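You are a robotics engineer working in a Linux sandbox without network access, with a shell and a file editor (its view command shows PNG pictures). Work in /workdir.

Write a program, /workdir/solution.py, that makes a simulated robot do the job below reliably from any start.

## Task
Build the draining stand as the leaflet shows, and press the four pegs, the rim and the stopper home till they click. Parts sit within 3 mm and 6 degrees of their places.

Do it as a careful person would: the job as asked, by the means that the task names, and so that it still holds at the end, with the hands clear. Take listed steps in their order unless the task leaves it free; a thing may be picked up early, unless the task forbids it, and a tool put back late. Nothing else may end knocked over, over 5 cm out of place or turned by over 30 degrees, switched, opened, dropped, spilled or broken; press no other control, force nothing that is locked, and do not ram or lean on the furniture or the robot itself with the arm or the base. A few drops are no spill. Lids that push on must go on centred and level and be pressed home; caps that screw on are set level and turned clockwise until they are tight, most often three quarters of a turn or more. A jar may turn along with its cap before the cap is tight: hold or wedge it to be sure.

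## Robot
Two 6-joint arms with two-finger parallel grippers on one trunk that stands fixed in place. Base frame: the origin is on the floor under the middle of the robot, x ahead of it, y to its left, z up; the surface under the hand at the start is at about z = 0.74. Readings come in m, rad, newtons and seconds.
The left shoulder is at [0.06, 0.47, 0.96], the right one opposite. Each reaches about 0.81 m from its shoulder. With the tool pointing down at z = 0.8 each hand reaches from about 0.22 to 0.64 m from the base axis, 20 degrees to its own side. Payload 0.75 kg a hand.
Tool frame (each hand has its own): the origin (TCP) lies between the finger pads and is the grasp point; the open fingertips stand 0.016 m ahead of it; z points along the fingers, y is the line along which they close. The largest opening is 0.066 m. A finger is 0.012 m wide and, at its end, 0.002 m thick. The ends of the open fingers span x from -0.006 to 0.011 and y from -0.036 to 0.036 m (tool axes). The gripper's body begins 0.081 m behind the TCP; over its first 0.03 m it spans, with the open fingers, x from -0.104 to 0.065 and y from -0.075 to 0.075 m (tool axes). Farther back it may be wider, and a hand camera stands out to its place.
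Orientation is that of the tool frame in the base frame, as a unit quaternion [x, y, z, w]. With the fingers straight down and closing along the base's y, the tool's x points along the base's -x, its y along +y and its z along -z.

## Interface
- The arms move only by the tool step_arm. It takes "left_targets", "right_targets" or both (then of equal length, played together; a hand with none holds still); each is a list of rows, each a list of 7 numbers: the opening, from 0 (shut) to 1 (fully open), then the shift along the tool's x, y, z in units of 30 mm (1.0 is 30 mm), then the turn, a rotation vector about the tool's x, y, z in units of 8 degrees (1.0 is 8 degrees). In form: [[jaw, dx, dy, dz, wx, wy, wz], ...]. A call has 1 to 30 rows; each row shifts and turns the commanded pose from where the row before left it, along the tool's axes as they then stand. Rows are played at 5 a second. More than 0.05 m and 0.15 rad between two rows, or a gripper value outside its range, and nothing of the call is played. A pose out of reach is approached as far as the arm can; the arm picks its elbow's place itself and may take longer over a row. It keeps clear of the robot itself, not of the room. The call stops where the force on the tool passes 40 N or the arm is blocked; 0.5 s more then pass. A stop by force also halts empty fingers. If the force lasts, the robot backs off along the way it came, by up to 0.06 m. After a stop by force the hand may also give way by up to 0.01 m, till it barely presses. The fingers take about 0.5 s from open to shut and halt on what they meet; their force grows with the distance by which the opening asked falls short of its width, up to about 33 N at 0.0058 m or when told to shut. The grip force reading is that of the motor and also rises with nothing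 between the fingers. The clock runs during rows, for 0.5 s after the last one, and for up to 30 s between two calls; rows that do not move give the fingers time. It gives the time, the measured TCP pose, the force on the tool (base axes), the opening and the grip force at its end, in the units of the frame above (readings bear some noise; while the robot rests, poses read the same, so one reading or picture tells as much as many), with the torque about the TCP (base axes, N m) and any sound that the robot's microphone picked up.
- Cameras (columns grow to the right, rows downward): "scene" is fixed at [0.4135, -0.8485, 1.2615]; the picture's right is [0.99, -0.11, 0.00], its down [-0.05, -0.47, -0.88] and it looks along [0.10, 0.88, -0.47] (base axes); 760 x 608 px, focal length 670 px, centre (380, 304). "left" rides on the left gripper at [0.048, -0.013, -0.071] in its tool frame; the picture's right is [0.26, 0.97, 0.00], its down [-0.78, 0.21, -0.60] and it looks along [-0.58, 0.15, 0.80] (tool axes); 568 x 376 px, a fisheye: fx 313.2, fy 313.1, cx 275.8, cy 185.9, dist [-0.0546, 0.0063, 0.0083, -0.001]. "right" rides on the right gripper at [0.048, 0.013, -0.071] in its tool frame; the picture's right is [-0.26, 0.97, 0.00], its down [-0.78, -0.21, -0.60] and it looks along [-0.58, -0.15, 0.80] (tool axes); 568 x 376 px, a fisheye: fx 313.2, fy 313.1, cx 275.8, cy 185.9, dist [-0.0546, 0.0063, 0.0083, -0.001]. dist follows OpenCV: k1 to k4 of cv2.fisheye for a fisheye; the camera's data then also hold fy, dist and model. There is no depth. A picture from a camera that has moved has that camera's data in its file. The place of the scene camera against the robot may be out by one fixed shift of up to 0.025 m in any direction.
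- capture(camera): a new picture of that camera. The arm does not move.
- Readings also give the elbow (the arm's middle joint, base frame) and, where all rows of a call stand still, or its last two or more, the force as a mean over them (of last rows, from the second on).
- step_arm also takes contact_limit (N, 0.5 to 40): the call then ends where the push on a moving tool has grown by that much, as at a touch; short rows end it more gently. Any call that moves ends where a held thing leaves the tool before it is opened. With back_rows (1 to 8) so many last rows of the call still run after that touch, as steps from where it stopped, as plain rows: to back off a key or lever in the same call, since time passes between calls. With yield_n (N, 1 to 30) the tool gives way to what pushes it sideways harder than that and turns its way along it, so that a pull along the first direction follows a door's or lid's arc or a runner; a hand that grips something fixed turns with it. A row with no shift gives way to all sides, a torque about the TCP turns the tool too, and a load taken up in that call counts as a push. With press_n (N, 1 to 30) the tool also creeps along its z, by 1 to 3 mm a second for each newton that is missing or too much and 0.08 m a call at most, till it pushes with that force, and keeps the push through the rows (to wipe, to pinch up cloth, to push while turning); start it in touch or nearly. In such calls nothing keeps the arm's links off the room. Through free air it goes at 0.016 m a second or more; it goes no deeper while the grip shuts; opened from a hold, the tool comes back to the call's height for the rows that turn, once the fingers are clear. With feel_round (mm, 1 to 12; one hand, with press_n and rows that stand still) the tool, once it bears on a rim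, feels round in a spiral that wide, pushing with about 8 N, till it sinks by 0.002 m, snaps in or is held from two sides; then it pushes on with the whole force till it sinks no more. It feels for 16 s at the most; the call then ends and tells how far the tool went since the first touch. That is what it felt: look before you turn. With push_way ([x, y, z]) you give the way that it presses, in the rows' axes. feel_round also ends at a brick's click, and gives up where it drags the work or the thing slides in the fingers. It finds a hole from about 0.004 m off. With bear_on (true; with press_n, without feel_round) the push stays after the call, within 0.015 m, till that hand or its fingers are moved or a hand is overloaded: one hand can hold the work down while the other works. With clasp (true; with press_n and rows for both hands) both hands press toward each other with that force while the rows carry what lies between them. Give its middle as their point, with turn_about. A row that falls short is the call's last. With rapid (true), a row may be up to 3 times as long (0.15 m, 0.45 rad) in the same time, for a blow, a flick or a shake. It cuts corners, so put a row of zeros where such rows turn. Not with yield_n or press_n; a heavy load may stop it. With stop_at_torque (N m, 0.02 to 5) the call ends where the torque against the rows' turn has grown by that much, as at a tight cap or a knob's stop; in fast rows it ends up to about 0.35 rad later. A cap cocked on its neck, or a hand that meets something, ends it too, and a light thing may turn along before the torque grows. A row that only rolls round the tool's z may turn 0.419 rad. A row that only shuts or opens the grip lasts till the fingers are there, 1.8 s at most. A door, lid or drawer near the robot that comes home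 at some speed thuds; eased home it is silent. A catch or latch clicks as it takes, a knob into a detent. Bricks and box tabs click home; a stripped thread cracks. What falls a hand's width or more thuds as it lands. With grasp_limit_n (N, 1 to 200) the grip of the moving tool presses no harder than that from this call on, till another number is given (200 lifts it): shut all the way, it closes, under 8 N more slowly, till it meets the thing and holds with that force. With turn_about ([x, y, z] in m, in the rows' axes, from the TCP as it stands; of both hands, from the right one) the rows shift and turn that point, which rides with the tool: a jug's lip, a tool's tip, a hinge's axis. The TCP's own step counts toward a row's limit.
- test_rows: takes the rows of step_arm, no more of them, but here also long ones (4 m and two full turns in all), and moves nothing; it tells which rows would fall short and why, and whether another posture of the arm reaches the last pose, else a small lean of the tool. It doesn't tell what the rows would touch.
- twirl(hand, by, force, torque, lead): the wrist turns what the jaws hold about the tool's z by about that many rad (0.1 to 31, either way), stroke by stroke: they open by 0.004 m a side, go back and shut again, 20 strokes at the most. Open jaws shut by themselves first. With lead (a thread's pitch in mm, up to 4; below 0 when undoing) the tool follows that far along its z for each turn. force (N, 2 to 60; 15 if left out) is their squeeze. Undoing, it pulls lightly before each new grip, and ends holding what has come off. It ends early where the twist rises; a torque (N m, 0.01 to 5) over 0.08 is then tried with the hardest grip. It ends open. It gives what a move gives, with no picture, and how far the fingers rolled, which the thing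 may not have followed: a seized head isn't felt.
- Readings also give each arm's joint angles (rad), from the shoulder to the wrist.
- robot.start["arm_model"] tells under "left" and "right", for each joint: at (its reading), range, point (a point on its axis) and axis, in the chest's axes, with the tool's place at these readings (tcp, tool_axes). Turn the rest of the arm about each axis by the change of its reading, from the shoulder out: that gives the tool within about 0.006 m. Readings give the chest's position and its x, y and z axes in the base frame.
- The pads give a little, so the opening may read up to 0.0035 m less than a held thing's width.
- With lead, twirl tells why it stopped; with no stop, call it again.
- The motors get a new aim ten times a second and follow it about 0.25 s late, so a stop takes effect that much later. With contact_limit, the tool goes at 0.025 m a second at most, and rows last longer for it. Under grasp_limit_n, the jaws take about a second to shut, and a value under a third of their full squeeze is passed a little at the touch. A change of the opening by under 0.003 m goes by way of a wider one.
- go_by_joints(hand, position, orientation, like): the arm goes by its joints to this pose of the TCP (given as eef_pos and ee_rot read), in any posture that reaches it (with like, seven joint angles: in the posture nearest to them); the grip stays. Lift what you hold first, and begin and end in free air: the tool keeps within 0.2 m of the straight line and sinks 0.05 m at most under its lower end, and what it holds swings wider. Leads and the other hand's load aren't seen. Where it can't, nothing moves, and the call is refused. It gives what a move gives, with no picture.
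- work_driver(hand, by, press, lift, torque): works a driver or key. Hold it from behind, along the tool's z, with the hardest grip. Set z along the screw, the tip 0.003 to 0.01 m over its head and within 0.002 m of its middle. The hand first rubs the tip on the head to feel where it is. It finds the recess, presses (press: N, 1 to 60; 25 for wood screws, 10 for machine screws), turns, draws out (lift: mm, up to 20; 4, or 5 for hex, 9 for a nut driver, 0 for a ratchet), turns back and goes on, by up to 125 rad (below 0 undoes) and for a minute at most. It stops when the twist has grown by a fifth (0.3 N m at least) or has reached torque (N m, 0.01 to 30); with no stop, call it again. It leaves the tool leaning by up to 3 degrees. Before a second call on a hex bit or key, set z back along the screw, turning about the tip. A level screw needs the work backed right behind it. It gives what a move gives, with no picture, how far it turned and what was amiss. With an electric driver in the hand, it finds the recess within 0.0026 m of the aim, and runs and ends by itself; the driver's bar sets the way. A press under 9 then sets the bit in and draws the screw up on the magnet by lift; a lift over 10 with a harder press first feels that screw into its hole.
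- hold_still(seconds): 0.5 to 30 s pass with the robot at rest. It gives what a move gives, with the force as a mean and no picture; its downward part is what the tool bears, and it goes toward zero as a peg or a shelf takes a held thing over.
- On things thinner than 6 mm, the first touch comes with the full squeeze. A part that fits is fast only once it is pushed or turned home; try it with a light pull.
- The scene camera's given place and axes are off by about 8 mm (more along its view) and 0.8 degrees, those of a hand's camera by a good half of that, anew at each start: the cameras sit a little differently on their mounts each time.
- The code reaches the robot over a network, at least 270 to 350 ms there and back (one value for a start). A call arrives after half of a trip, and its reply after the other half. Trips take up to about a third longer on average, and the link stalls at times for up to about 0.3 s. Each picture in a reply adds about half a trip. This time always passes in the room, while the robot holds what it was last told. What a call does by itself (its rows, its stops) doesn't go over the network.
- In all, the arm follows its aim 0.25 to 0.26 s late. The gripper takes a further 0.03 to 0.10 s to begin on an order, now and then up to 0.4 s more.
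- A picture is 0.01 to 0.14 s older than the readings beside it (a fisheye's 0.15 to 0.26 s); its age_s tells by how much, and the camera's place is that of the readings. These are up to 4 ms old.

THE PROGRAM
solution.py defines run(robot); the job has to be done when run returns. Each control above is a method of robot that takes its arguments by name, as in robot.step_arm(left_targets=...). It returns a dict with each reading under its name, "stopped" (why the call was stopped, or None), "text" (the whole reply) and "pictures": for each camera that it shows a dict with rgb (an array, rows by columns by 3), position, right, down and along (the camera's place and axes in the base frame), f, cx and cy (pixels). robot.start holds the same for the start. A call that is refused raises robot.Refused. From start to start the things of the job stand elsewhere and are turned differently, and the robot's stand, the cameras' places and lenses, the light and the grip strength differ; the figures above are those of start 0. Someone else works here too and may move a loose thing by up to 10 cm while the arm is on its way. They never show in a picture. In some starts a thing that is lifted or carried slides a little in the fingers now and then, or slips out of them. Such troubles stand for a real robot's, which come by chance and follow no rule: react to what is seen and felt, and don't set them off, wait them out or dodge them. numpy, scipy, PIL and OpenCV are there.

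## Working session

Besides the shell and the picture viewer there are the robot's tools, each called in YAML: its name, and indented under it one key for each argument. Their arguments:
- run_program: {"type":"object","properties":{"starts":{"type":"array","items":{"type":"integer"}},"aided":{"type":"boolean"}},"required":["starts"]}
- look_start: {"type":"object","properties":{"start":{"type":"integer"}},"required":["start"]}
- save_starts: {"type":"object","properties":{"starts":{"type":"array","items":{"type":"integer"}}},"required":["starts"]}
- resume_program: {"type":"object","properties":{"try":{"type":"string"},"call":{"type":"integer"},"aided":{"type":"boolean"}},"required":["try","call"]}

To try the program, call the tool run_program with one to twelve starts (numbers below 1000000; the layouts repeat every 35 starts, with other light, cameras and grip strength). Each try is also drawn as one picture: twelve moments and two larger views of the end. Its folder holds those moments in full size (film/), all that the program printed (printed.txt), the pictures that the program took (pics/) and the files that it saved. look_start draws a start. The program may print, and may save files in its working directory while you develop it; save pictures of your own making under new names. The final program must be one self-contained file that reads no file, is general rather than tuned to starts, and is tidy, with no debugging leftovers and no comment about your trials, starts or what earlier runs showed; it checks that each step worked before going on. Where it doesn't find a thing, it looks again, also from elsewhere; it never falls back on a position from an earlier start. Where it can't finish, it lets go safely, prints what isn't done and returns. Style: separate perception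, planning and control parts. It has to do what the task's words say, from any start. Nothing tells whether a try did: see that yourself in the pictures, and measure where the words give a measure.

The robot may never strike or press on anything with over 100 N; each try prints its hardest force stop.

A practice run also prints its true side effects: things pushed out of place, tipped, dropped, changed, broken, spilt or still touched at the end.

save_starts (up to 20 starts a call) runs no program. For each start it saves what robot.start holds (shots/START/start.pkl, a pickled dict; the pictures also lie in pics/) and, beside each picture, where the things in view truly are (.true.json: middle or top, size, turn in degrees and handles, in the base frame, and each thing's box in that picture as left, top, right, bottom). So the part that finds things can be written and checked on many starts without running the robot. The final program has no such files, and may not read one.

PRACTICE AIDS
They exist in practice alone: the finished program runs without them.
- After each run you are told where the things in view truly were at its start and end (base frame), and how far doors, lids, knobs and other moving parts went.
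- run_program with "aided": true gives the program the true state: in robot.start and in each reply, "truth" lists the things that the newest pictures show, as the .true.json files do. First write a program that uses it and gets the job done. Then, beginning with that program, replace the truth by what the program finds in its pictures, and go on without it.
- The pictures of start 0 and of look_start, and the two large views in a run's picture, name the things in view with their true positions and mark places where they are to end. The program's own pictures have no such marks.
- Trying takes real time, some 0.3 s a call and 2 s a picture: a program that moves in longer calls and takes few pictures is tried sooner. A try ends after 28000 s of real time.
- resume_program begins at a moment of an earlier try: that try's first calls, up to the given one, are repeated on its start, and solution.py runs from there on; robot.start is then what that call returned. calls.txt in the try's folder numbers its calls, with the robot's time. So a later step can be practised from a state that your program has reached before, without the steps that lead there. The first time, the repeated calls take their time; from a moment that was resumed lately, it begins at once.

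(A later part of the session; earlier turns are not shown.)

```bash
cd /workdir; sed -n 1,300p src/l_job.py
```

```text
from k_control import *  # DEV
# ======================================================================================
# Control, part 2: both hands and their cameras together.
# ======================================================================================

# Where the camera looks from and to in the survey, for the left hand; the right one mirrors it.
SURVEY = [((0.36, 0.17, 1.10), (0.54, 0.04)), ((0.43, 0.25, 1.05), (0.53, 0.06)), ((0.26, 0.13, 1.06), (0.40, 0.03)),
          ((0.27, 0.31, 1.06), (0.42, 0.28)), ((0.46, 0.34, 1.07), (0.66, 0.30)), ((0.47, 0.49, 1.05), (0.60, 0.44)),
          ((0.26, 0.47, 1.06), (0.42, 0.49)), ((0.37, 0.52, 1.05), (0.38, 0.41))]
AROUND = np.array([(0, 0, 0), (1, 0, 0), (-1, 0, 0), (0, 1, 0), (0, -1, 0)])


class Crew:
    """Both hands: keeps them out of each other's way and looks through their cameras."""

    def __init__(self, robot):
        self.scene, self.ear = Scene(robot.start), Ear()
        self.hands = {arm: Hand(robot, self.scene, arm, self.ear) for arm in self.scene.arms}
        self.random = np.random.default_rng(0)

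    def park(self, arm):
        self.hands[arm].travel(arm.solve(pose((0.27, 0.46 * arm.side, 1.02), DOWNWARD)))

    def go(self, arm, goal, gap=None, then=()):
        """Takes an arm to a posture; the other one makes way if it is near that or the postures to come."""
        scene, other, postures = self.scene, self.scene.other(arm), np.array([goal, *then])
        if np.isnan(postures).any():
            raise Setback(f"the {arm.name} arm cannot reach")
        if Room(scene, arm, OPENING).gaps(postures)[:, 2].min() < 18 * MM or route(Room(scene, arm), goal) is None:
            self.park(other)
        self.hands[arm].travel(goal, gap)

    def look(self, arms, *suspects):
        """Takes a picture with each of some arms and learns from them; tells which of the suspects were seen."""
        views = [self.hands[arm].snap() for arm in arms]
        self.scene.observe(views, *suspects)
        return [thing for thing in suspects if self.scene.shows(views, thing)]

    def watch(self, arm, points, own=(), then=(), afresh=False):
        """Brings an idle arm's camera to where it sees some points, clear of the other arm's postures to come."""
        scene, worker = self.scene, self.scene.other(arm)
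        beside = [worker.camera()[:3, 3]] + [arm.camera()[:3, 3]] * afresh
        keep_off = [body for joints in then for body in arm_body(worker, joints)]
        now = 0 if afresh else view_worth(scene, arm, arm.joints, points, own, beside)
        for _ in range(3 if now < 0.6 else 0):
            goal, worth = vantage(scene, arm, points, own, beside, keep_off, self.random)
            hook('say', f'   watch {now:.2f} -> {worth:.2f}')  # DEV
            if worth < 1.35 * now + 0.02:
                return
            if route(Room(scene, arm), goal) is not None:
                return self.hands[arm].travel(goal, OPENING)

    def confirm(self, arms, thing, *others):
        """Looks at a thing that may have moved, if need be from elsewhere too; tells whether it was seen."""
        if thing in self.look(arms, *others, thing):
            return True
        for arm in sorted(self.scene.free_arms(), key=lambda each: each is arms[0]):
            self.watch(arm, carry(thing.pose, thing.shape.skin[::len(thing.shape.skin) // 20]), [thing], afresh=True)
            if thing in self.look([arm], *others, thing):
                return True
        return False

    def survey(self, wander=0.0):
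        """Views of the whole table, from points that stray from the usual ones by up to some distance."""
        scene, views = self.scene, []
        for arm in scene.free_arms():
            self.park(scene.other(arm))
            for eye, target in SURVEY:
                mirror, stray = np.array([1, arm.side, 1]), self.random.uniform(-wander, wander, 3) * (1, 1, 0)
                stray[1] = -abs(stray[1]) if eye[1] > 0.4 else stray[1]
                goal = looking(arm, (eye + stray) * mirror, np.r_[target, MAT_TOP] * mirror)
                if within_limits(arm, goal):
                    self.hands[arm].travel(goal, OPENING)
                    views.append(self.hands[arm].snap())
        return views

    def scan(self, middle, earlier):
        """Views of the table round a point, from other sides than some earlier views."""
        scene, views = self.scene, []
        points = np.r_[middle[:2], MAT_TOP + 25 * MM] + np.vstack([AROUND * 0.04, AROUND[1:] * 0.1])
        for arm in sorted(scene.free_arms(), key=lambda each: norm(each.chain.shoulder - middle)):
            for _ in range(3):
                beside = [view.picture.pose[:3, 3] for view in earlier + views]
                goal, worth = vantage(scene, arm, points, (), beside, (), self.random, 0.2)
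                if worth > 0 and route(Room(scene, arm), goal) is not None:
                    self.hands[arm].travel(goal, OPENING)
                    views.append(self.hands[arm].snap())
                    scene.enter(views[-1])
        return views

    def seek(self, thing, hints=()):
        """Finds a thing again: near where it last was, or else anywhere on the table. What lies near that place may have been knocked."""
        scene, views, middle = self.scene, [], thing.middle
        near = [other for other in scene.known(thing, scene.mat) if not (other.rests_on or other.holder)
                and other.shape.distance(carry(inverse(other.pose), middle[None]))[0] < 0.13]
        with scene.search():
            for wander, least in ((None, 0.6), (None, 0.55), (0.0, 0.5), (0.04, 0.42)):
                for view in self.scan(middle, views) if wander is None else self.survey(wander):
                    scene.observe([view], *near * (not views))
                    views.append(view)
                if views and (find_carrier(scene, thing, views) if thing.kind in CARRIERS
                              else find_fallen(scene, thing, views, least, [thing.pose, thing.taken_from, *hints])):
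                    for view in views:
                        scene.observe([view])
                    return
        raise DeadEnd(f"the {thing.kind.name} cannot be found")

    def miss(self, thing):
        """Follows up a thing that is not seen at its place: what carries it has moved, or else it is lost."""
        carrier, before = thing if thing.kind in CARRIERS else thing.rests_on, thing.middle
        if carrier:
            self.seek(carrier)
        if thing is not carrier and norm(thing.middle - before) < 5 * MM:
            thing.lose()


# ======================================================================================
# Control, part 3: handling the parts.
# ======================================================================================

PUSHES = (3, 7, 11, 15)     # N, one after the other until a part clicks


class Handler:
    """Picks things up, puts them down or into their seats, and slides the base."""

    def __init__(self, crew):
        self.crew, self.scene, self.hands, self.ear = crew, crew.scene, crew.hands, crew.ear

    def grip(self, thing, grasp):
        """Closes a hand on a thing, after a look at whether it is still there."""
        arm, hand, name = grasp.arm, self.hands[grasp.arm], thing.kind.name
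        hook('say', f' grip {name} {arm.name} cost {grasp.cost:.1f} {grasp.hold.point} lean {angle_between((thing.pose @ grasp.tool)[:3, 2], -EZ) / DEG:.0f} gap {grasp.gap * 1e3:.0f}')  # DEV
        planned = thing.pose @ grasp.tool
        over = arm.solve(shifted(planned, HOVER * EZ))
        self.crew.go(arm, over, None if np.isnan(over).any() else hand.widest(over, grasp.gap), [arm.solve(planned)])
        if not self.crew.confirm([arm], thing, *filter(None, [thing.rests_on])):
            self.crew.miss(thing)
            raise Setback(f"the {name} is not where it was")
        tool = thing.pose @ grasp.tool
        if norm(difference(tool, planned) * np.repeat([1, 0.05], 3)) > 8 * MM or norm(arm.joints - over) > 0.1:
            if not (thing.rests_on or thing.kind in CARRIERS) and norm(tool[:3, 3] - planned[:3, 3]) > 8 * MM:
                thing.lose()
            raise Setback(f"the {name} lies otherwise than it seemed")
        hand.glide(shifted(tool, 11 * MM * EZ), 10 * MM, gap=grasp.gap)
        if hand.settle(tool, 1.4 * MM, PINCH)[2] > (max(grasp.hold.depth, 2) + 2) * MM:
            raise Setback(f"the fingers do not get down beside the {name}")
        if grasp.hold.shallow:
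            hand.glide(shifted(tool, -3 * MM * EZ), 2 * MM, push=0)
        hand.shut()
        self.ear.clicked = False
        hook('say', f'   gripped {arm.gap * 1e3:.1f} of {grasp.hold.width}')  # DEV
        if not max(grasp.width - 3.3 * MM, 1.5 * MM) < arm.gap < grasp.width + 2.5 * MM:
            if arm.gap < 0.5 * grasp.width and thing.kind not in CARRIERS:
                thing.lose()
            raise Setback(f"the grip on the {name} is {arm.gap / MM:.0f} mm wide")

    def take(self, thing, grasp):
        self.grip(thing, grasp)
        thing.attach(grasp.arm)
        thing.unknown.value = thing.unknown.value @ grasp.hold.yielding()
        pinch = carry(thing.unknown.value, np.array(grasp.hold.point) * MM)
        if abs(pinch[1]) < 5 * MM:
            thing.unknown.value = shifted(thing.unknown.value, -pinch[1] * EY)
        self.scene.shake([thing], thing.play(scatter(0.8 * MM, 1.5 * DEG), carry(grasp.arm.tool(), PINCH)))

    def lift(self, thing):
        self.hands[thing.holder].rise(35 * MM)
        seen = self.crew.look([thing.holder], thing)
        hook('held', self, thing, seen)  # DEV

    def let_go(self, arm, gap=None):
        thing, hand = self.scene.held(arm), self.hands[arm]
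        if thing:
            thing.detach()
        hand.open(gap or release_gap(arm.gap + 1 * MM))

    def set_down(self, thing, places):
        """Puts a held thing on the table, at the first of some places that will do; if it cannot rest so, it topples."""
        scene, arm, hand = self.scene, thing.holder, self.hands[thing.holder]
        place, drop = choose_landing(scene, thing, places)
        if place is None:
            raise Setback(f"the {thing.kind.name} cannot be put down as it is held")
        hook('say', f'   set down at {carry(place, thing.shape.middle) * 1e3} drop {drop * 1e3:.0f} unrest {unrest(thing.kind, place) / DEG:.0f}')  # DEV

        def tool(height):
            return shifted(place, (height * MM + drop) * EZ) @ inverse(thing.unknown.value)

        self.crew.go(arm, arm.solve(tool(35)), then=[arm.solve(tool(0))])
        scene.shake([thing], thing.sliding(1 * MM, 2 * DEG))
        self.crew.look([arm], thing)
        hand.glide(tool(7))
        hand.glide(tool(0), 4 * MM, push=1)
        self.let_go(arm)
        if unrest(thing.kind, place) > 10 * DEG:
            thing.lose()
            hand.glide(arm.tool() @ pose(-30 * MM * EZ), 6 * MM)
            return hand.rise(HOVER)
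        landed = shifted(place, (thing.middle - carry(place, thing.shape.middle)) * (1, 1, 0))
        thing.expect(landed, thing.play(lying_flat(2 * MM, 3 * DEG, 0.3 * MM, 0.3 * DEG), place=landed) + thing.spin(landed, 3 * DEG), scene.mat)
        hand.rise(HOVER)
        if not self.crew.confirm([arm], thing):
            thing.lose()

    def discard(self, thing, keep_out=()):
        """Puts a held thing on some free spot: in a pose in which it rests, or failing that as it hangs."""
        yaws = about_z(np.arange(0, 360, 45) * DEG)
        spots = [itertools.islice(free_spots(self.scene, thing, yaws @ way, keep_out, [thing.holder]), 0, 600, 3)
                 for way in (*thing.kind.rests, thing.pose[:3, :3])]
        self.set_down(thing, itertools.chain(*spots))

    def put_aside(self, thing, grasp, place):
        hook('say', f' aside {thing.kind.name} to {place[:3, 3] * 1e3} yaw {yaw_of(place) / DEG:.0f}')  # DEV
        self.take(thing, grasp)
        self.lift(thing)
        self.set_down(thing, [place])

    def haul(self, shift):
        """Slides the base by one of its walls."""
        scene, base = self.scene, self.scene.base
        grasp = haul_grasp(scene, shift)
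        if grasp is None:
            raise Setback("no hand can slide the base")
        arm, hand = grasp.arm, self.hands[grasp.arm]
        self.grip(base, grasp)
        start = arm.tool()
        try:
            hand.glide(shifted(start, 0.1 * shift + 2.5 * MM * EZ), 5 * MM)
            hand.glide(shifted(start, shift + 1.5 * MM * EZ), 8 * MM)
        finally:
            scene.shake(scene.stand(), lying_flat(4 * MM, 3 * DEG, 0, 0), pose((arm.tool()[:3, 3] - start[:3, 3]) * (1, 1, 0)))
        self.let_go(arm)
        hand.rise(2 * HOVER)
        if not self.crew.confirm([arm], base):
            self.crew.seek(base)
        hook('say', f'   hauled {base.pose[:3, 3] * 1e3} {yaw_of(base.pose) / DEG:.1f}')  # DEV

    def bring_over(self, step, afresh):
        """Holds a part over its seat and measures both with both cameras."""
        scene, part, kind, arm = self.scene, step.part, step.part.kind, step.part.holder
        idle = scene.other(arm)
        for elsewhere in (afresh, True):
            place = choose_placing(scene, part, step.release_place)
            if place is None:
                raise Setback(f"the {kind.name} cannot be put in as it is held")
            over, *then = [arm.solve(step.tool(place, height)) for height in (kind.entry + 15, kind.drop, kind.drop + 35)]
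            self.crew.go(arm, over, then=then)
            mouths = feet_of(kind, step.place) + (kind.entry + 3) * MM * EZ
            ring = np.vstack([AROUND * 9 * MM + np.abs(AROUND).sum(axis=1, keepdims=True) * 6 * MM * EZ, AROUND[1:] * 6 * MM + 25 * MM * EZ])
            self.crew.watch(idle, (mouths[:, None] + ring).reshape(-1, 3), [part], then, elsewhere)
            scene.shake([part], part.sliding(1 * MM, 2 * DEG))
            seen = self.crew.look([arm, idle], scene.base, part)
            hook('report', self, step, f'over {[t.kind.name for t in seen]}')  # DEV
            if scene.base not in seen and not self.crew.confirm([idle], scene.base):
                self.crew.seek(scene.base)
            elif part not in seen and not self.crew.confirm([arm], part):
                raise Setback(f"the {kind.name} is not seen in the hand")
            beside, _, lean = step.errors()
            if beside < 9 * MM and lean < 5 * DEG:
                return
        raise Setback(f"the {kind.name} does not come to hang over its seat")

    def enter(self, step, spread):
        """Lowers a part lightly until it passes the mouth of its seat; it goes up again where it meets the rim."""
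        part, kind, hand = step.part, step.part.kind, self.hands[step.part.holder]
        place, feet = step.nearest_place(), carry(part.unknown.value, carry(inverse(part.pose), feet_of(kind, part.pose)))
        aside = spread * turn(EZ * self.crew.random.uniform(0, np.pi))[0]
        for offset in (0 * aside, aside, -aside):
            hand.settle(shifted(step.tool(place, kind.entry + 3), offset), 0.8 * MM, feet)
            hook('report', self, step, 'aligned')  # DEV
            hand.glide(shifted(step.tool(place, kind.entry - 7), offset), 3 * MM)
            hook('report', self, step, 'pecked')  # DEV
            if step.engaged:
                return
            hand.glide(shifted(hand.arm.tool(), 9 * MM * EZ), 5 * MM)
        raise Setback(f"the {kind.name} does not enter its seat")

    def press(self, step):
        """Pushes a part home: harder and harder until it clicks, if it is one that does."""
        kind, hand, place = step.part.kind, self.hands[step.part.holder], step.nearest_place()
        for push in PUSHES if kind.clicks else PUSHES[:1]:
            hand.glide(step.tool(place, 0), 4 * MM, push=push)
            hook('report', self, step, f'press {push}')  # DEV
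            if self.ear.clicked or step.height < (-4 if step.presses else 1.5) * MM:
                break
        step.presses += 1

    def is_in(self, step):
        """Whether a part that was pushed into its seat can be let go; if in doubt, it is looked at."""
        part, arm = step.part, step.part.holder
        if self.ear.clicked or (not part.kind.clicks and step.engaged and step.height < (3.5 + part.kind.drop) * MM):
            return True
        self.hands[arm].relax()
        self.scene.shake([part], part.sliding(2 * MM, 3 * DEG))
        self.crew.look([arm, self.scene.other(arm)], self.scene.base, part)
        hook('report', self, step, 'doubted')  # DEV
        return self.ear.clicked or step.engaged

    def withdraw(self, step):
        """Draws a held part out of its seat, unless it clicks as the load comes off."""
```

```bash
cd /workdir; sed -n 300,600p src/l_job.py
```

```text
        """Draws a held part out of its seat, unless it clicks as the load comes off."""
        hand = self.hands[step.part.holder]
        hand.glide(shifted(hand.arm.tool(), 2.5 * MM * EZ))
        if not self.ear.clicked:
            self.lift(step.part)

    def leave(self, step):
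        """Lets go of a part in its seat, and sees whether it is home."""
        scene, part, kind, arm = self.scene, step.part, step.part.kind, step.part.holder
        place = step.nearest_place()
        self.let_go(arm, arm.gap + 5 * MM if kind.drop else None)
        part.expect(place, part.play(lying_flat(1 * MM, 1 * DEG, 3 * MM, 1.5 * DEG), place=place) + part.spin(place, 3 * DEG), scene.base)
        step.clicked |= self.ear.clicked
        self.hands[arm].rise(HOVER)
        step.clicked |= self.ear.clicked
        seen = self.crew.confirm([arm, scene.other(arm)], part, scene.base)
        hook('report', self, step, f'left {seen} {step.clicked} rel {(inverse(scene.base.pose) @ part.pose)[:3, 3] * 1e3}')  # DEV
        if not (step.clicked or seen and step.engaged):
            part.lose()
            raise Setback(f"the {kind.name} is not seen in its seat")
        if not (step.clicked or step.home and step.fast):
            raise Setback(f"the {kind.name} is not home")
        part.rests_on = scene.base

    def recover(self):
        """Opens fingers that hold nothing, and takes the hands up from whatever they are near."""
        for arm, hand in self.hands.items():
            if not self.scene.held(arm) and hand.jaw == 0:
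                self.let_go(arm, hand.width + 8 * MM)
                hand.rise(HOVER)
            if Room(self.scene, arm).clearance(arm.joints[None])[0] < 8 * MM:
                hand.rise(30 * MM)


# ======================================================================================
# The job.
# ======================================================================================


class Builder:
    """Works through the leaflet, and tries a step again when it does not work."""

    def __init__(self, robot):
        self.crew = Crew(robot)
        self.scene, self.handler, self.stretches = self.crew.scene, Handler(self.crew), []
        self.base_suits = ([], np.zeros(3))     # the steps for which the base's place was last looked into, and that place

    def steps(self):
        return [step for stretch in self.stretches for step in stretch]

    def take_stock(self, attempt):
        scene = self.scene
        views = self.crew.survey(0.02 * attempt)
        agreement = calibrate(scene, views)
        hook('say', f'stock {agreement:.2f} cast {scene.left.cast} {scene.right.cast}')  # DEV
        if agreement < (0.62 if attempt < 2 else 0.5):
            raise Setback("the mat and the base are not made out")
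        for thing in scene.loose_parts:
            find_loose(scene, thing, views, 0.4)
        for view in views:
            scene.observe([view])
        scene.searching, self.stretches = False, leaflet(scene)

    def seat_of(self, part):
        return next(step.place for step in self.steps() if step.part is part)

    def find_all(self):
        for thing in self.scene.things:
            if not thing.found:
                self.crew.seek(thing, [self.seat_of(thing)])

    def remove(self, thing, keep_out=()):
        """Puts a thing on a free spot outside some obstacles, by whatever grasp there is."""
        _, grasp, place = plan_staging(self.scene, thing, self.seat_of(thing), keep_out)
        if grasp:
            self.handler.put_aside(thing, grasp, place)
        elif grasp := any_grasp(self.scene, thing):
            self.handler.take(thing, grasp)
            self.handler.lift(thing)
            self.handler.discard(thing, keep_out)
        else:
            raise DeadEnd(f"no hand can get at the {thing.kind.name}")
        self.find_all()

    def make_room(self, thing, keep_out=()):
        """Removes the neighbours that keep the hands from a thing; tells whether there were any."""
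        neighbours = crowding(self.scene, thing)
        for other in neighbours:
            self.remove(other, [(ELBOW_ROOM, pose(thing.middle)), *keep_out])
        return bool(neighbours)

    def bring_base(self, stretch, attempt):
        """Slides the base to where the hands can best do the rest of a stretch, after clearing its way."""
        scene, handler = self.scene, self.handler
        for thing in filter(None, map(scene.held, scene.arms)) if attempt else ():
            handler.discard(thing)
        self.find_all()
        shift = choose_shift(scene, [step for step in stretch if not step.done])
        hook('say', f'base shift {shift * 1e3}')  # DEV
        if norm(shift) == 0:
            return
        for arm in filter(scene.held, scene.arms):
            self.crew.park(arm)
        for thing in in_the_way(scene, shift):
            self.make_room(thing, lanes(scene, shift))
            self.remove(thing, lanes(scene, shift))
        for leg in legs_of(shift):
            handler.haul(leg)

    def suit_base(self, steps):
        """Looks into the base's place for some steps; tells whether it was moved."""
        before = self.scene.base.middle
        self.persist(self.bring_base, steps, attempts=5)
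        self.base_suits = (steps, self.scene.base.middle)
        return norm(self.scene.base.middle - before) > 12 * MM

    def prepare(self, step):
        """The base's place is looked into at the start of a stretch, and whenever the base has moved."""
        if step not in self.base_suits[0] or norm(self.scene.base.middle - self.base_suits[1]) > 12 * MM:
            self.suit_base(next(stretch for stretch in self.stretches if step in stretch))

    def choose_part(self, step):
        """Gives a step the one of the like parts that is best to take; returns that grasp, or None."""
        scene, best, chosen = self.scene, None, step
        rivals = [other for other in self.steps() if other is not step and other.part.kind is step.part.kind and other.part.found and not other.done]
        if not rivals or step.engaged or entangled(scene, step.part) or gone_astray(scene, step, rivals[-1]):
            rivals = []
        for other in [step] + rivals:
            if best is None or best.cost > 1.2:
                grasp = best_grasp(scene, other.part, step.release_place[None], beat=best.cost - 0.4 if best else np.inf)
                best, chosen = (grasp, other) if grasp else (best, chosen)
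        step.part, chosen.part = chosen.part, step.part
        return best

    def fetch(self, step):
        """Takes a step's part with a grip that suits its seat, by way of a better spot if need be."""
        grasp = self.choose_part(step)
        if grasp is None and not step.engaged and self.make_room(step.part):
            grasp = self.choose_part(step)
        scene, part = self.scene, step.part
        if not step.engaged and (grasp is None or grasp.cost > 2.5):
            cost, first, spot = plan_staging(scene, part, step.release_place, straight_on=True)
            hook('say', f' direct {grasp and grasp.cost} staged {cost}')  # DEV
            if first and (grasp is None or cost < grasp.cost):
                self.handler.put_aside(part, first, spot)
                self.find_all()
                grasp = best_grasp(scene, part, step.release_place[None])
            elif grasp is None:
                if entangled(scene, part) or not self.suit_base([step]):
                    self.remove(part)
                grasp = best_grasp(scene, part, step.release_place[None])
        if grasp is None:
            raise Setback(f"no hand can take the {part.kind.name} to its seat")
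        self.handler.take(part, grasp)

    def insert(self, step, attempt):
        """Takes a held part over its seat, into it and home."""
        scene, handler = self.scene, self.handler
        try:
            if not step.engaged:
                handler.bring_over(step, afresh=attempt % 3 == 2)
                handler.enter(step, spread=min(attempt, 3) * 0.6 * MM)
            if not step.part.kind.drop:
                handler.press(step)
        except Setback:
            if not (step.part.holder and (self.crew.ear.clicked or step.engaged)):
                raise
        finally:
            scene.shake(scene.stand(), lying_flat(0.7 * MM, 0.3 * DEG, 0, 0))
            for carrier in step.carriers:
                scene.shake([carrier.part], lying_flat(0.25 * MM, 0.1 * DEG, 0, 0))
        if not handler.is_in(step):
            raise Setback(f"the {step.part.kind.name} has not gone into its seat")

    def turn_sleeve(self, rim_step):
        """The sleeve's ends look alike, but the rim clicks into one alone: takes the rim off and opens the sleeve's step again."""
        if rim_step.engaged and not rim_step.part.holder:
            self.remove(rim_step.part)
        self.scene.sleeve.turn_over()
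        self.scene.sleeve.rests_on, rim_step.presses = None, 0
        hook('say', 'TURN SLEEVE')  # DEV

    def mount(self, step, attempt):
        """Does a step, or goes on with it from wherever its part is."""
        scene, handler = self.scene, self.handler
        for other in filter(None, map(scene.held, scene.arms)):
            if other is not step.part:
                handler.discard(other)
        self.find_all()
        if step.part is scene.rim and scene.sleeve.toppled and step.presses >= 2 and not step.clicked:
            return self.turn_sleeve(step)
        if step.home and step.fast and not step.part.holder:
            step.part.rests_on = scene.base
            return
        if not step.engaged:
            self.prepare(step)
            if step.part.holder and choose_placing(scene, step.part, step.release_place) is None:
                handler.discard(step.part)
        if not step.part.holder:
            self.fetch(step)
            if not step.engaged:
                handler.lift(step.part)
            elif step.presses % 2 == 0 and step.presses and not step.home:
                handler.withdraw(step)
        if not self.crew.ear.clicked:
            self.insert(step, attempt)
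        handler.leave(step)

    def inspect(self, attempt):
        """Looks over the stand from several sides; a part that neither shows at home nor carries parts that do is no longer done."""
        scene, crew, seen = self.scene, self.crew, set()
        doubted = [step for step in self.steps() if not step.clicked and step.part is not scene.grid]
        for _ in range(3):
            for arm in scene.arms:
                crew.watch(arm, np.array([step.part.middle for step in doubted]), [step.part for step in doubted], afresh=True)
            views = [crew.hands[arm].snap() for arm in scene.arms]
            scene.observe(views, scene.base)
            seen |= {step for step in self.steps() if any(shows_home(scene, view, step) for view in views)}
            doubted = [step for step in doubted if step not in seen
                       and np.mean([other in seen for other in self.steps() if step in other.carriers] or 0) < 0.5]
            hook('say', f'   inspect {len(seen)} seen, doubted {[step.part.kind.name for step in doubted]}')  # DEV
            if not doubted:
                return
        for step in doubted:
            if not crew.confirm(scene.arms, step.part):
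                step.part.lose()
            elif not step.home:
                step.part.rests_on = None

    def persist(self, action, *arguments, attempts):
        """Tries an action until it works or runs into a second dead end; tells whether it worked."""
        dead_ends = 0
        for attempt in range(attempts):
            try:
                if attempt:
                    self.handler.recover()
                action(*arguments, attempt)
                return True
            except (Setback, np.linalg.LinAlgError) as setback:
                print(f"Setback: {setback}.")
                hook('say', f'SETBACK {setback}')  # DEV
                dead_ends += isinstance(setback, DeadEnd)
                if dead_ends == 2:
                    break
        return False

    def build(self):
        """Does the first open step until there is none; tells whether that worked."""
        for _ in range(len(self.steps()) + 8):
            step = next((step for step in self.steps() if not step.done), None)
            if step: hook('checkpoint', self, step.part)  # DEV
            if step is None or not self.persist(self.mount, step, attempts=12):
                return step is None
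        return False

    def finish(self, attempt):
        """Puts down whatever is still held and takes both hands clear."""
        self.handler.recover()
        for thing in filter(None, map(self.scene.held, self.scene.arms)):
            self.handler.discard(thing)
        for arm in self.scene.arms:
            self.crew.park(arm)

    def work(self):
        try:
            if self.stretches or self.persist(self.take_stock, attempts=3):
                if self.build() and self.persist(self.inspect, attempts=2):
                    self.build()
        finally:
            self.persist(self.finish, attempts=3)
        self.report()

    def report(self):
        left = [step.part.kind.name for step in self.steps() if not step.done]
        silent = [step.part.kind.name for step in self.steps() if step.done and step.part.kind.clicks and not step.clicked]
        if silent:
            print("Pressed home, but not heard to click:", ", ".join(silent))
        if left or not self.stretches:
            print("Not done:", ", ".join(left) or "the whole stand")
        elif not silent:
            print("The stand is built.")


def run(robot):
    Builder(robot).work()
```

```bash
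cd /workdir; cat src/j_grasping.py
```

```text
from i_planning import *  # DEV
# ======================================================================================
# Planning, part 3: how to grip a thing so that it can be both picked up and put in its place.
# ======================================================================================

DOWNWARD = turn(EY * np.pi)
HOVER = 45 * MM
LEANS = np.r_[np.arange(-170, 181, 10), -45, 45, -135, 135] * DEG


@dataclass
class Grasp:
    """A pose of the tool in a thing's frame, and the opening with which the fingers come to it."""
    arm: Arm
    hold: Hold
    tool: np.ndarray
    gap: float
    cost: float = 0.0

    @property
    def width(self):
        return self.hold.width * MM


def spins(kind):
    """The turns about its axis after which a part fits as well as before."""
    count = 24 if kind.round else kind.folds
    return pose(rotation=about_z(np.arange(count) * 2 * np.pi / count))


def gripping(hold, leans, half_turns=0):
    """The poses of the tool, in a thing's frame, that take a hold at some leans."""
    point = pose(np.array(hold.point) * MM, hold.axes @ hold.skew @ about_z(half_turns * np.pi) @ about_y(leans) @ DOWNWARD)
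    return point @ pose((-PINCH[0], 0, hold.depth * MM - FINGER_END))


def openings(hold):
    return [min((hold.width + spare) * MM, OPENING) for spare in (17, 9)]


def awkwardness(arm, tools, rise):
    """The cost of the postures at poses of the tool and straight above them; infinite where out of reach."""
    low, high = arm.solve(tools), arm.solve(shifted(tools, rise * EZ))
    fine = within_limits(arm, low) & within_limits(arm, high) & (tools[..., 2, 2] < -0.15) & (np.abs(tools[..., 2, 1]) < 0.85) \
        & (np.abs(high - low).max(axis=-1) < 0.7)
    lean = np.arccos(np.clip(-tools[..., 2, 2], -1, 1))
    return np.where(fine, strain(arm, np.nan_to_num(low)) + 0.3 * strain(arm, np.nan_to_num(high)) + 0.8 * lean ** 2, np.inf)


def ways_out(tools):
    """The ways on which open fingers can leave a thing: straight up, or back along themselves."""
    return np.broadcast_to(EZ, tools[..., :3, 2].shape), -tools[..., :3, 2]


def gaps_along(room, tools, ways, shares):
    """The clearances at some shares of the way from each of some poses of the tool to where it hovers."""
    postures = room.arm.solve(shifted(tools[:, None], HOVER * ways[:, None] * np.array(shares)[:, None])).reshape(-1, 6)
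    return np.where(np.isnan(postures).any(axis=1), -FAR, room.clearance(np.nan_to_num(postures))).reshape(len(tools), -1)


def way_out(room):
    """The way on which an empty hand leaves where it is: up, unless it would catch on something there."""
    tools = room.arm.tool()[None]
    up, back = (gaps_along(room, tools, ways, np.linspace(0.1, 1, 10)).min() for ways in ways_out(tools))
    return ways_out(tools)[int(up < min(back, 2 * MM) - 1.5 * MM)][0]


def tightness(room, tools, ways, least):
    """The cost of having little room at poses of the tool and on some ways from them; infinite with less than the least."""
    gaps = gaps_along(room, tools, ways, (0, 0.3, 1))
    fine = gaps.min(axis=1) > least
    if fine.any():
        fine[fine] = gaps_along(room, tools[fine], ways[fine], (0.15, 0.47, 0.65, 0.82)).min(axis=1) > least
    return np.where(fine, 0.5 * ramp(-gaps[:, 0], -4 * MM, 0) + 0.5 * ramp(-gaps[:, 1], -5 * MM, 0), np.inf)


def cheapest(room, tools, costs, least, leaving):
    """The index and the whole cost of the best among poses of the tool, for coming down to them or for leaving them."""
    best = (None, np.inf)
    order = np.argsort(costs)[:np.isfinite(costs).sum()]
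    for batch in np.array_split(order, len(order) // 4 + 1):
        if not len(batch) or costs[batch[0]] > best[1] - 0.3:
            break
        up, back = ways_out(tools[batch])
        total = costs[batch] + tightness(room, tools[batch], up, least)
        if leaving and np.isinf(total).all():
            total = costs[batch] + tightness(room, tools[batch], back, least) + 0.3
        if total.min() < best[1]:
            best = (batch[np.argmin(total)], total.min())
    return best


def shuts_freely(scene, arm, thing, tools, hold):
    """At which poses of the tool the fingertips meet nothing but a thing as they shut on a hold of it."""
    room, gaps = Room(scene, arm, ignore=(thing,), alone=True), np.linspace(hold.width * MM, openings(hold)[0], 4)
    room.points = np.vstack([points[points[:, 2] > 5 * MM] for points, _ in (gripper_points(arm, gap) for gap in gaps[:-1])])
    room.radii = np.zeros(len(room.points))
    return room.around(tools).min(axis=1) > -1.5 * MM


def release_gap(width):
    return min(width + 8 * MM, OPENING)


def choose_grasp(scene, arm, thing, places, source, holds, beat, margin):
    """The best grasp of a thing, at its pose or at source, with which it can be put at one of some places; None if there is none."""
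    kind, source, families = thing.kind, thing.pose if source is None else source, []
    holds = holds or kind.holds + kind.fallen_holds * bool(source[2, 2] < 0.95)
    for hold, half_turns in itertools.product(holds, range(2 if kind is BASE else 1)):
        tools = spins(kind) @ gripping(hold, LEANS, half_turns)[:, None]
        picks = source @ tools
        pick_costs = awkwardness(arm, picks, HOVER)
        able = hold.cost + pick_costs.min(axis=1) < beat
        if able.any():
            puts = (places[:, None] @ tools[able, None]).reshape(able.sum(), -1, 4, 4) if len(places) else picks[able]
            put_costs = awkwardness(arm, puts, HOVER + kind.entry * MM) if len(places) else np.zeros(puts.shape[:2])
            families += [(hold.cost + costs[0].min() + costs[1].min(), hold, *poses, costs) for poses, costs in
                         zip(zip(picks[able], puts), zip(pick_costs[able], put_costs))]
    best, rooms = None, {}

    def room(gap, putting):
        if (gap, putting) not in rooms:
            rooms[gap, putting] = Room(scene, arm, gap, scene.stand() if putting and kind is BASE else (thing,), alone=True)
            rooms[gap, putting].obstacles += [(thing.shape, place) for place in (places if putting else [source])]
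        return rooms[gap, putting]

    for least, hold, picks, puts, costs in sorted(families, key=lambda family: family[0]):
        if least >= (best.cost - 0.4 if best else beat):
            break
        reached = np.flatnonzero(np.isfinite(costs[0]))
        costs[0][reached[~shuts_freely(scene, arm, thing, picks[reached], hold)]] = np.inf
        put_cost = cheapest(room(release_gap(hold.width * MM), True), puts, costs[1], margin, True)[1] if len(places) else 0
        for narrow, gap in enumerate(openings(hold) if np.isfinite(put_cost) else ()):
            k, pick_cost = cheapest(room(gap, False), picks, costs[0], margin, False)
            cost = hold.cost + pick_cost + put_cost + 0.3 * narrow
            if cost < (best.cost if best else beat):
                best = Grasp(arm, hold, inverse(source) @ picks[k], gap, cost)
    return best


def choose_placing(scene, thing, place):
    """Of a place for a held thing and its like turns, the one that its arm can best put it at; None if there is none."""
    arm, kind = thing.holder, thing.kind
    options = place @ spins(kind)
    tools = options @ inverse(thing.unknown.value)
    costs = awkwardness(arm, tools, 35 * MM) + 0.05 * np.nan_to_num(np.abs(arm.solve(tools) - arm.joints).max(axis=1))
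    room = Room(scene, arm, release_gap(arm.gap), load=False, alone=True)
    room.obstacles.append((thing.shape, place))
    k, _ = cheapest(room, tools, costs, -1.5 * MM, True)
    return None if k is None else options[k]


def choose_landing(scene, thing, places):
    """The first of some places on the table at which a held thing can be let go, and how far above it; (None, 0) if there is none."""
    for place, drop in ((place, drop * MM) for place in places for drop in (0, 4, 8, 13)):
        chosen = choose_placing(scene, thing, shifted(place, drop * EZ))
        if chosen is not None:
            return shifted(chosen, -drop * EZ), drop
    return None, 0


def best_grasp(scene, thing, places, source=None, holds=None, beat=np.inf, margin=0.8 * MM):
    """The best grasp of a thing with either of the free arms."""
    best, at = None, (thing.pose if source is None else source)[:3, 3]
    for arm in sorted(scene.free_arms(), key=lambda each: norm(each.chain.shoulder - at)):
        best = choose_grasp(scene, arm, thing, places, source, holds, best.cost - 0.3 if best else beat, margin) or best
    return best


def any_grasp(scene, thing):
    """A grasp that gets a thing out of a tight spot, if need be askew and with the fingers brushing what lies beside it."""
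    kind, holds = thing.kind, thing.kind.holds + thing.kind.fallen_holds
    holds += tuple(replace(hold, cost=hold.cost + abs(angle) / 20, skew=about(angle * DEG)) for hold in holds
                   for about in [about_x] * (kind is not HOOP) + [about_z] * (not kind.round) for angle in (-18, 18, -32, 32))
    return best_grasp(scene, thing, (), holds=holds) or best_grasp(scene, thing, (), holds=holds, margin=-2 * MM)


# ======================================================================================
# Planning, part 4: where the base should stand for a step, and where things can be put aside.
# ======================================================================================


ELBOW_ROOM = Shape([], [Tube(0, 110, -50, 100)])        # kept free round a thing that is to be picked up


def gap_between(shape, place, bodies):
    """The distance of a thing from the nearest of some others."""
    points, gaps = carry(place, shape.skin[::2]), [1.0]
    for other, other_place in bodies:
        if norm(carry(other_place, other.middle) - carry(place, shape.middle)) < other.size + shape.size + 0.06:
            gaps.append(other.distance(carry(inverse(other_place), points)).min())
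    return min(gaps)


def lanes(scene, shift):
    """The room that the base sweeps on its way, ahead or back and then sideways, as obstacles."""
    block = carry(scene.base.pose, corners(*BASE.shape.high[:2] / MM, 0, 100) * MM)
    stops = [block, block + shift * EX, block + shift]
    return [(Shape([], [Hull(np.vstack(leg))]), np.eye(4)) for leg in zip(stops, stops[1:])]


def in_the_way(scene, shift):
    """The things that the base would run into."""
    swept, standing = lanes(scene, shift), lanes(scene, 0 * shift)
    return [thing for thing in scene.known(scene.mat, *scene.stand()) if not (thing.holder or thing.rests_on)
            and (gap := gap_between(thing.shape, thing.pose, swept)) < 5 * MM
            and gap < gap_between(thing.shape, thing.pose, standing) - 1 * MM]


def haul_grasp(scene, shift):
    """The best grasp of a wall of the base that lies across its way; pulling is better than pushing."""
    place = scene.base.pose
    facing = [unit(place[:3, :3] @ np.multiply(hold.point, (1, 1, 0))) @ unit(shift) for hold in WALL_HOLDS]
    holds = [replace(hold, cost=0.5 * (1 - way)) for hold, way in zip(WALL_HOLDS, facing) if abs(way) > 0.7]
    return best_grasp(scene, scene.base, shifted(place, shift)[None], holds=holds)


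def legs_of(shift):
    return [leg for leg in (shift * EX, shift * EY) if norm(leg)]


def can_haul(scene, shift):
    before, possible = scene.belief.state(), True
    with scene.without(in_the_way(scene, shift)):
        for leg in legs_of(shift):
            possible = possible and haul_grasp(scene, leg) is not None
            scene.shake(scene.stand(), np.zeros((6, 6)), pose(leg))
    scene.belief.restore(before)
    return possible


def seat_effort(scene, arm, step, earlier, shifts):
    """How awkward a step is at best after each of some shifts of the base, with only the stand and some earlier steps' parts in the way."""
    kind, efforts = step.part.kind, [np.full(len(shifts), 6.0)]
    turned = step.release_place @ spins(kind)[::2 if kind.round else 1, None]
    for hold in kind.holds:
        room = Room(scene, arm, release_gap(hold.width * MM), load=False, alone=True)
        room.obstacles = [(thing.shape, thing.pose) for thing in scene.stand()] + [(other.part.shape, other.place) for other in earlier]
        tools = (turned @ gripping(hold, LEANS[np.abs(LEANS) < 1.1])).reshape(-1, 4, 4)
        tools = shifted(tools[room.around(tools).min(axis=1) > 0], shifts[:, None])
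        efforts.append(hold.cost + awkwardness(arm, tools, HOVER + kind.entry * MM).min(axis=1, initial=np.inf))
    return np.min(efforts, axis=0)


def choose_shift(scene, steps):
    """By how much the base is best slid for some steps; it is to stay on the mat."""
    slack = (inverse(scene.mat.pose) @ scene.base.pose)[0, 3] - BASE.shape.high[1] + MAT.shape.high[0] - 6 * MM
    backs = [0.0] + [way for way in (0.5 * slack, slack) if way > 0.025] if slack > -0.015 else [slack]
    sideways = [0.0] + [side * way for way in (0.03, 0.045, 0.07, 0.1, 0.13) for side in (1, -1)]
    shifts = np.array([(-x, y, 0) for x in backs for y in sideways])
    efforts = np.array([np.min([seat_effort(scene, arm, step, steps[:number], shifts) for arm in near_arms(scene, step.part)], axis=0)
                        for number, step in enumerate(steps)]) ** 2
    costs = efforts.max(axis=0) + 0.5 * efforts.mean(axis=0) + 0.8 * np.count_nonzero(shifts, axis=1)
    costs += [sum(np.inf if thing in scene.holders else 0.5 for thing in in_the_way(scene, shift)) for shift in shifts]
    return next((shifts[k] for k in np.argsort(costs) if np.isfinite(costs[k]) and can_haul(scene, shifts[k])), np.zeros(3))


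def free_spots(scene, thing, rotations, keep_out, users):
    """Poses in which a thing would rest flat and clear of all else; first those that are handy for some arms that may use it."""
    shape, mat = thing.shape, scene.mat.pose
    bodies = scene.bodies(thing, scene.mat) + scene.surroundings() + lanes(scene, np.zeros(3))
    bringers, options = near_arms(scene, thing), []
    for x, y in itertools.product(np.arange(-0.14, 0.25, 0.025), np.arange(-0.5, 0.53, 0.025)):
        at = carry(mat, (x, y, 0))
        stretch = [max(min(norm((at - arm.chain.shoulder)[:2]) for arm in arms) - 0.48, 0) for arms in (bringers, users)]
        options.append((np.dot((3, 2), stretch) + 0.6 * norm(at - thing.middle) + 0.6 * norm(at - scene.base.middle), at))
    for _, at in sorted(options, key=lambda option: option[0]):
        if min(other.distance(carry(inverse(place), at[None] + 10 * MM * EZ))[0] for other, place in bodies) < 30 * MM:
            continue
        for rotation in rotations:
            place = resting(shape, rotation, at[0], at[1], scene.level(at))
            outline = carry(place, corners(*(shape.high - shape.middle)[:2] / MM + 6, 0, shape.high[2] / MM) * MM)
            around = (outline[:, None] + corners(20, 20, 0, 0) * MM * (scene.level(at) < MAT_TOP)).reshape(-1, 3)
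            on_table = carry(inverse(mat), outline)[:, 0].min() > -MAT.shape.high[0] - 5 * MM
            if on_table and np.ptp(scene.level(around)) == 0 and gap_between(shape, place, bodies) > 24 * MM \
                    and gap_between(shape, place, keep_out) > 15 * MM:
                yield place


def staging_ways(thing):
    """The ways up in which a thing may be let go, none less upright than it is, each with the way up in which it then rests."""
    kind, upright = thing.kind, thing.pose[2, 2]
    ways = [(rest, rest) for number, rest in enumerate(kind.rests) if number == 0 or rest[2, 2] > upright - 0.3]
    return ways + [(about_x(kind.topples), UPRIGHT)] * bool(kind.topples and upright < 0.5)


def plan_staging(scene, thing, seat, keep_out=(), straight_on=False):
    """The cost, a grasp and a free spot for putting a thing aside; if it is to go straight on to its seat, the cost is that of both moves."""
    kind, users = thing.kind, arms_near(scene, seat[:3, 3], 0.06)
    best, least = (np.inf, None, None), best_grasp(scene, thing, ())
    for number, (way, rest) in enumerate(staging_ways(thing) if least else ()):
        yaws = [0] if kind.round and abs(way[2, 2]) > 0.9 else np.arange(0, 180 if way[2, 2] > 0.9 else 360, 30) * DEG
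        for tried, place in enumerate(itertools.islice(free_spots(scene, thing, about_z(np.array(yaws)) @ way, keep_out, users), 0, 750, 5)):
            if best[0] < least.cost + 0.3 or (best[1] and tried >= 30):
                break
            level, reach = scene.level(place[:3, 3]), min(norm(place[:3, 3] - arm.chain.shoulder) for arm in users)
            cost = 0.2 * number + 0.4 * (level < MAT_TOP) + 3 * max(reach - 0.6, 0)
            first = best_grasp(scene, thing, place[None], beat=best[0] - cost - 0.2)
            if first and straight_on:
                landed = resting(kind.shape, place[:3, :3] @ way.T @ rest, *carry(place, kind.shape.middle)[:2], level)
                second = best_grasp(scene, thing, seat[None], landed, beat=best[0] - cost - first.cost)
                cost += second.cost if second else np.inf
            if first and cost + first.cost < best[0]:
                best = (cost + first.cost, first, place)
    return best


def entangled(scene, thing):
    """Whether a loose thing lies on the base or against something else."""
    return not thing.rests_on and gap_between(thing.shape, thing.pose, scene.bodies(thing, scene.mat) + lanes(scene, np.zeros(3))) < 4 * MM


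def crowding(scene, thing):
    """The fewest of its nearest neighbours without which a thing could be picked up."""
    loose = [other for other in scene.known(thing, scene.mat, *scene.holders, *scene.stand()) if not other.holder]
    nearest = sorted(loose, key=lambda other: norm(other.middle - thing.middle))[:4]
    for group in (group for count in range(5) for group in itertools.combinations(nearest, count)):
        with scene.without(group):
            if best_grasp(scene, thing, (), beat=3):
                return group
    return ()


# ======================================================================================
# Planning, part 5: the steps of the leaflet.
# ======================================================================================


def feet_of(kind, place):
    """The points on which a part stands at a pose."""
    return carry(place, np.array(kind.feet) * MM)


@dataclass(eq=False)
class Step:
    """A part and its seat on the base. The parts of the carriers form that seat."""
    base: Thing
    part: Thing
    seat: np.ndarray
    carriers: tuple = ()
    clicked: bool = False
    presses: int = 0            # how often the part has been pushed with all the force that is used

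    @property
    def done(self):
        return self.part.rests_on is self.base

    @property
    def place(self):
        """Where the part belongs, given how the carriers have come to sit."""
        drifts = [step.part.middle - carry(step.place, step.part.shape.middle) for step in self.carriers]
        return shifted(self.base.pose @ self.seat, np.mean(drifts or [np.zeros(3)], axis=0).clip(-1.5 * MM, 1.5 * MM) * (1, 1, 0))

    @property
    def release_place(self):
        return shifted(self.place, self.part.kind.drop * MM * EZ)

    def errors(self, place=None):
        """How far the part's feet are beside their places, how far the higher one is above its place, and how much it leans."""
        kind, place = self.part.kind, self.part.pose if place is None else place
        feet, homes = feet_of(kind, place), feet_of(kind, self.place)
        offsets = min(feet - homes, feet - homes[::-1], key=norm)
        return np.linalg.norm(offsets[:, :2], axis=1).max(), offsets[:, 2].max(), angle_between(place[:3, 2], EZ)

    @property
    def height(self):
        return self.errors()[1]

    @property
    def engaged(self):
        """Whether the part has passed the mouth of its seat."""
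        beside, above, lean = self.errors()
        return beside < 5 * MM and above < (self.part.kind.entry - 4) * MM and lean < 8 * DEG

    @property
    def home(self):
        return self.home_at(self.part.pose)

    def home_at(self, place):
        beside, above, lean = self.errors(place)
        return beside < 2.8 * MM and abs(above) < 2.8 * MM and lean < 5 * DEG

    @property
    def fast(self):
        """Whether a part that clicks has done so, or has stood several hard pushes without."""
        return self.clicked or not self.part.kind.clicks or self.presses >= 3

    def tool(self, turned, height):
        """The tool's pose that holds the part some millimetres above its seat, turned as it is in a given pose."""
        kind = self.part.kind
        shift = feet_of(kind, self.place).mean(axis=0) - feet_of(kind, turned).mean(axis=0) + height * MM * EZ
        return shifted(turned, shift) @ inverse(self.part.unknown.value)

    def nearest_place(self):
        """Of the like poses in which the part is home, the one nearest to its present pose."""
        kind, now = self.part.kind, self.part.pose
        if kind.round:
            return pose(self.place[:3, 3], turn_between(now[:3, 2], EZ) @ now[:3, :3])
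        return min(self.place @ spins(kind), key=lambda option: norm(difference(option, now)[3:]))


def shows_home(scene, view, step):
    """Whether a view shows a step's part clearly, and at home."""
    fit = scene.fit(view, step.part, step.part.doubts()[0])
    return convincing(fit) and fit.agreement > 0.65 and step.home_at(fit.pose)


def arms_near(scene, point, leeway):
    """The arm that is nearest to a point, and the other one too if it is about as near."""
    reach = {arm: norm(arm.chain.shoulder - point) for arm in scene.arms}
    return [arm for arm in sorted(reach, key=reach.get) if reach[arm] < min(reach.values()) + leeway]


def near_arms(scene, thing):
    """The arm that holds a thing, or else those that are near it."""
    return [thing.holder] if thing.holder else arms_near(scene, thing.middle, 0.15)


def gone_astray(scene, step, later):
    """Whether a step's part has fallen on the side of an arm for which a later seat would be even farther off."""
    shoulder = near_arms(scene, step.part)[0].chain.shoulder
    return step.part.toppled and norm(step.place[:3, 3] - shoulder) < norm(later.place[:3, 3] - shoulder)


def leaflet(scene):
    """The steps in the leaflet's order, in three stretches; for each stretch the base may stand elsewhere."""
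    def steps(parts, seats, carriers=()):
        shoulder = near_arms(scene, parts[0])[0].chain.shoulder
        parts = sorted(parts, key=lambda part: (not part.found, norm(part.middle - scene.base.middle)))
        seats = sorted(seats, key=lambda place: -norm((scene.base.pose @ place)[:3, 3] - shoulder))
        return [Step(scene.base, part, place, carriers) for part, place in zip(parts, seats)]

    rails, sleeve, bar = steps(scene.rails, RAIL_SEATS), steps([scene.sleeve], [SLEEVE_SEAT]), steps([scene.bar], [BAR_SEAT])
    return [rails + steps(scene.hoops, HOOP_SEATS, rails),
            steps([scene.grid], [GRID_SEAT]) + sleeve + steps([scene.rim], [RIM_SEAT], sleeve) + steps([scene.stopper], [STOPPER_SEAT]),
            bar + steps(scene.pegs, PEG_SEATS, bar)]
```

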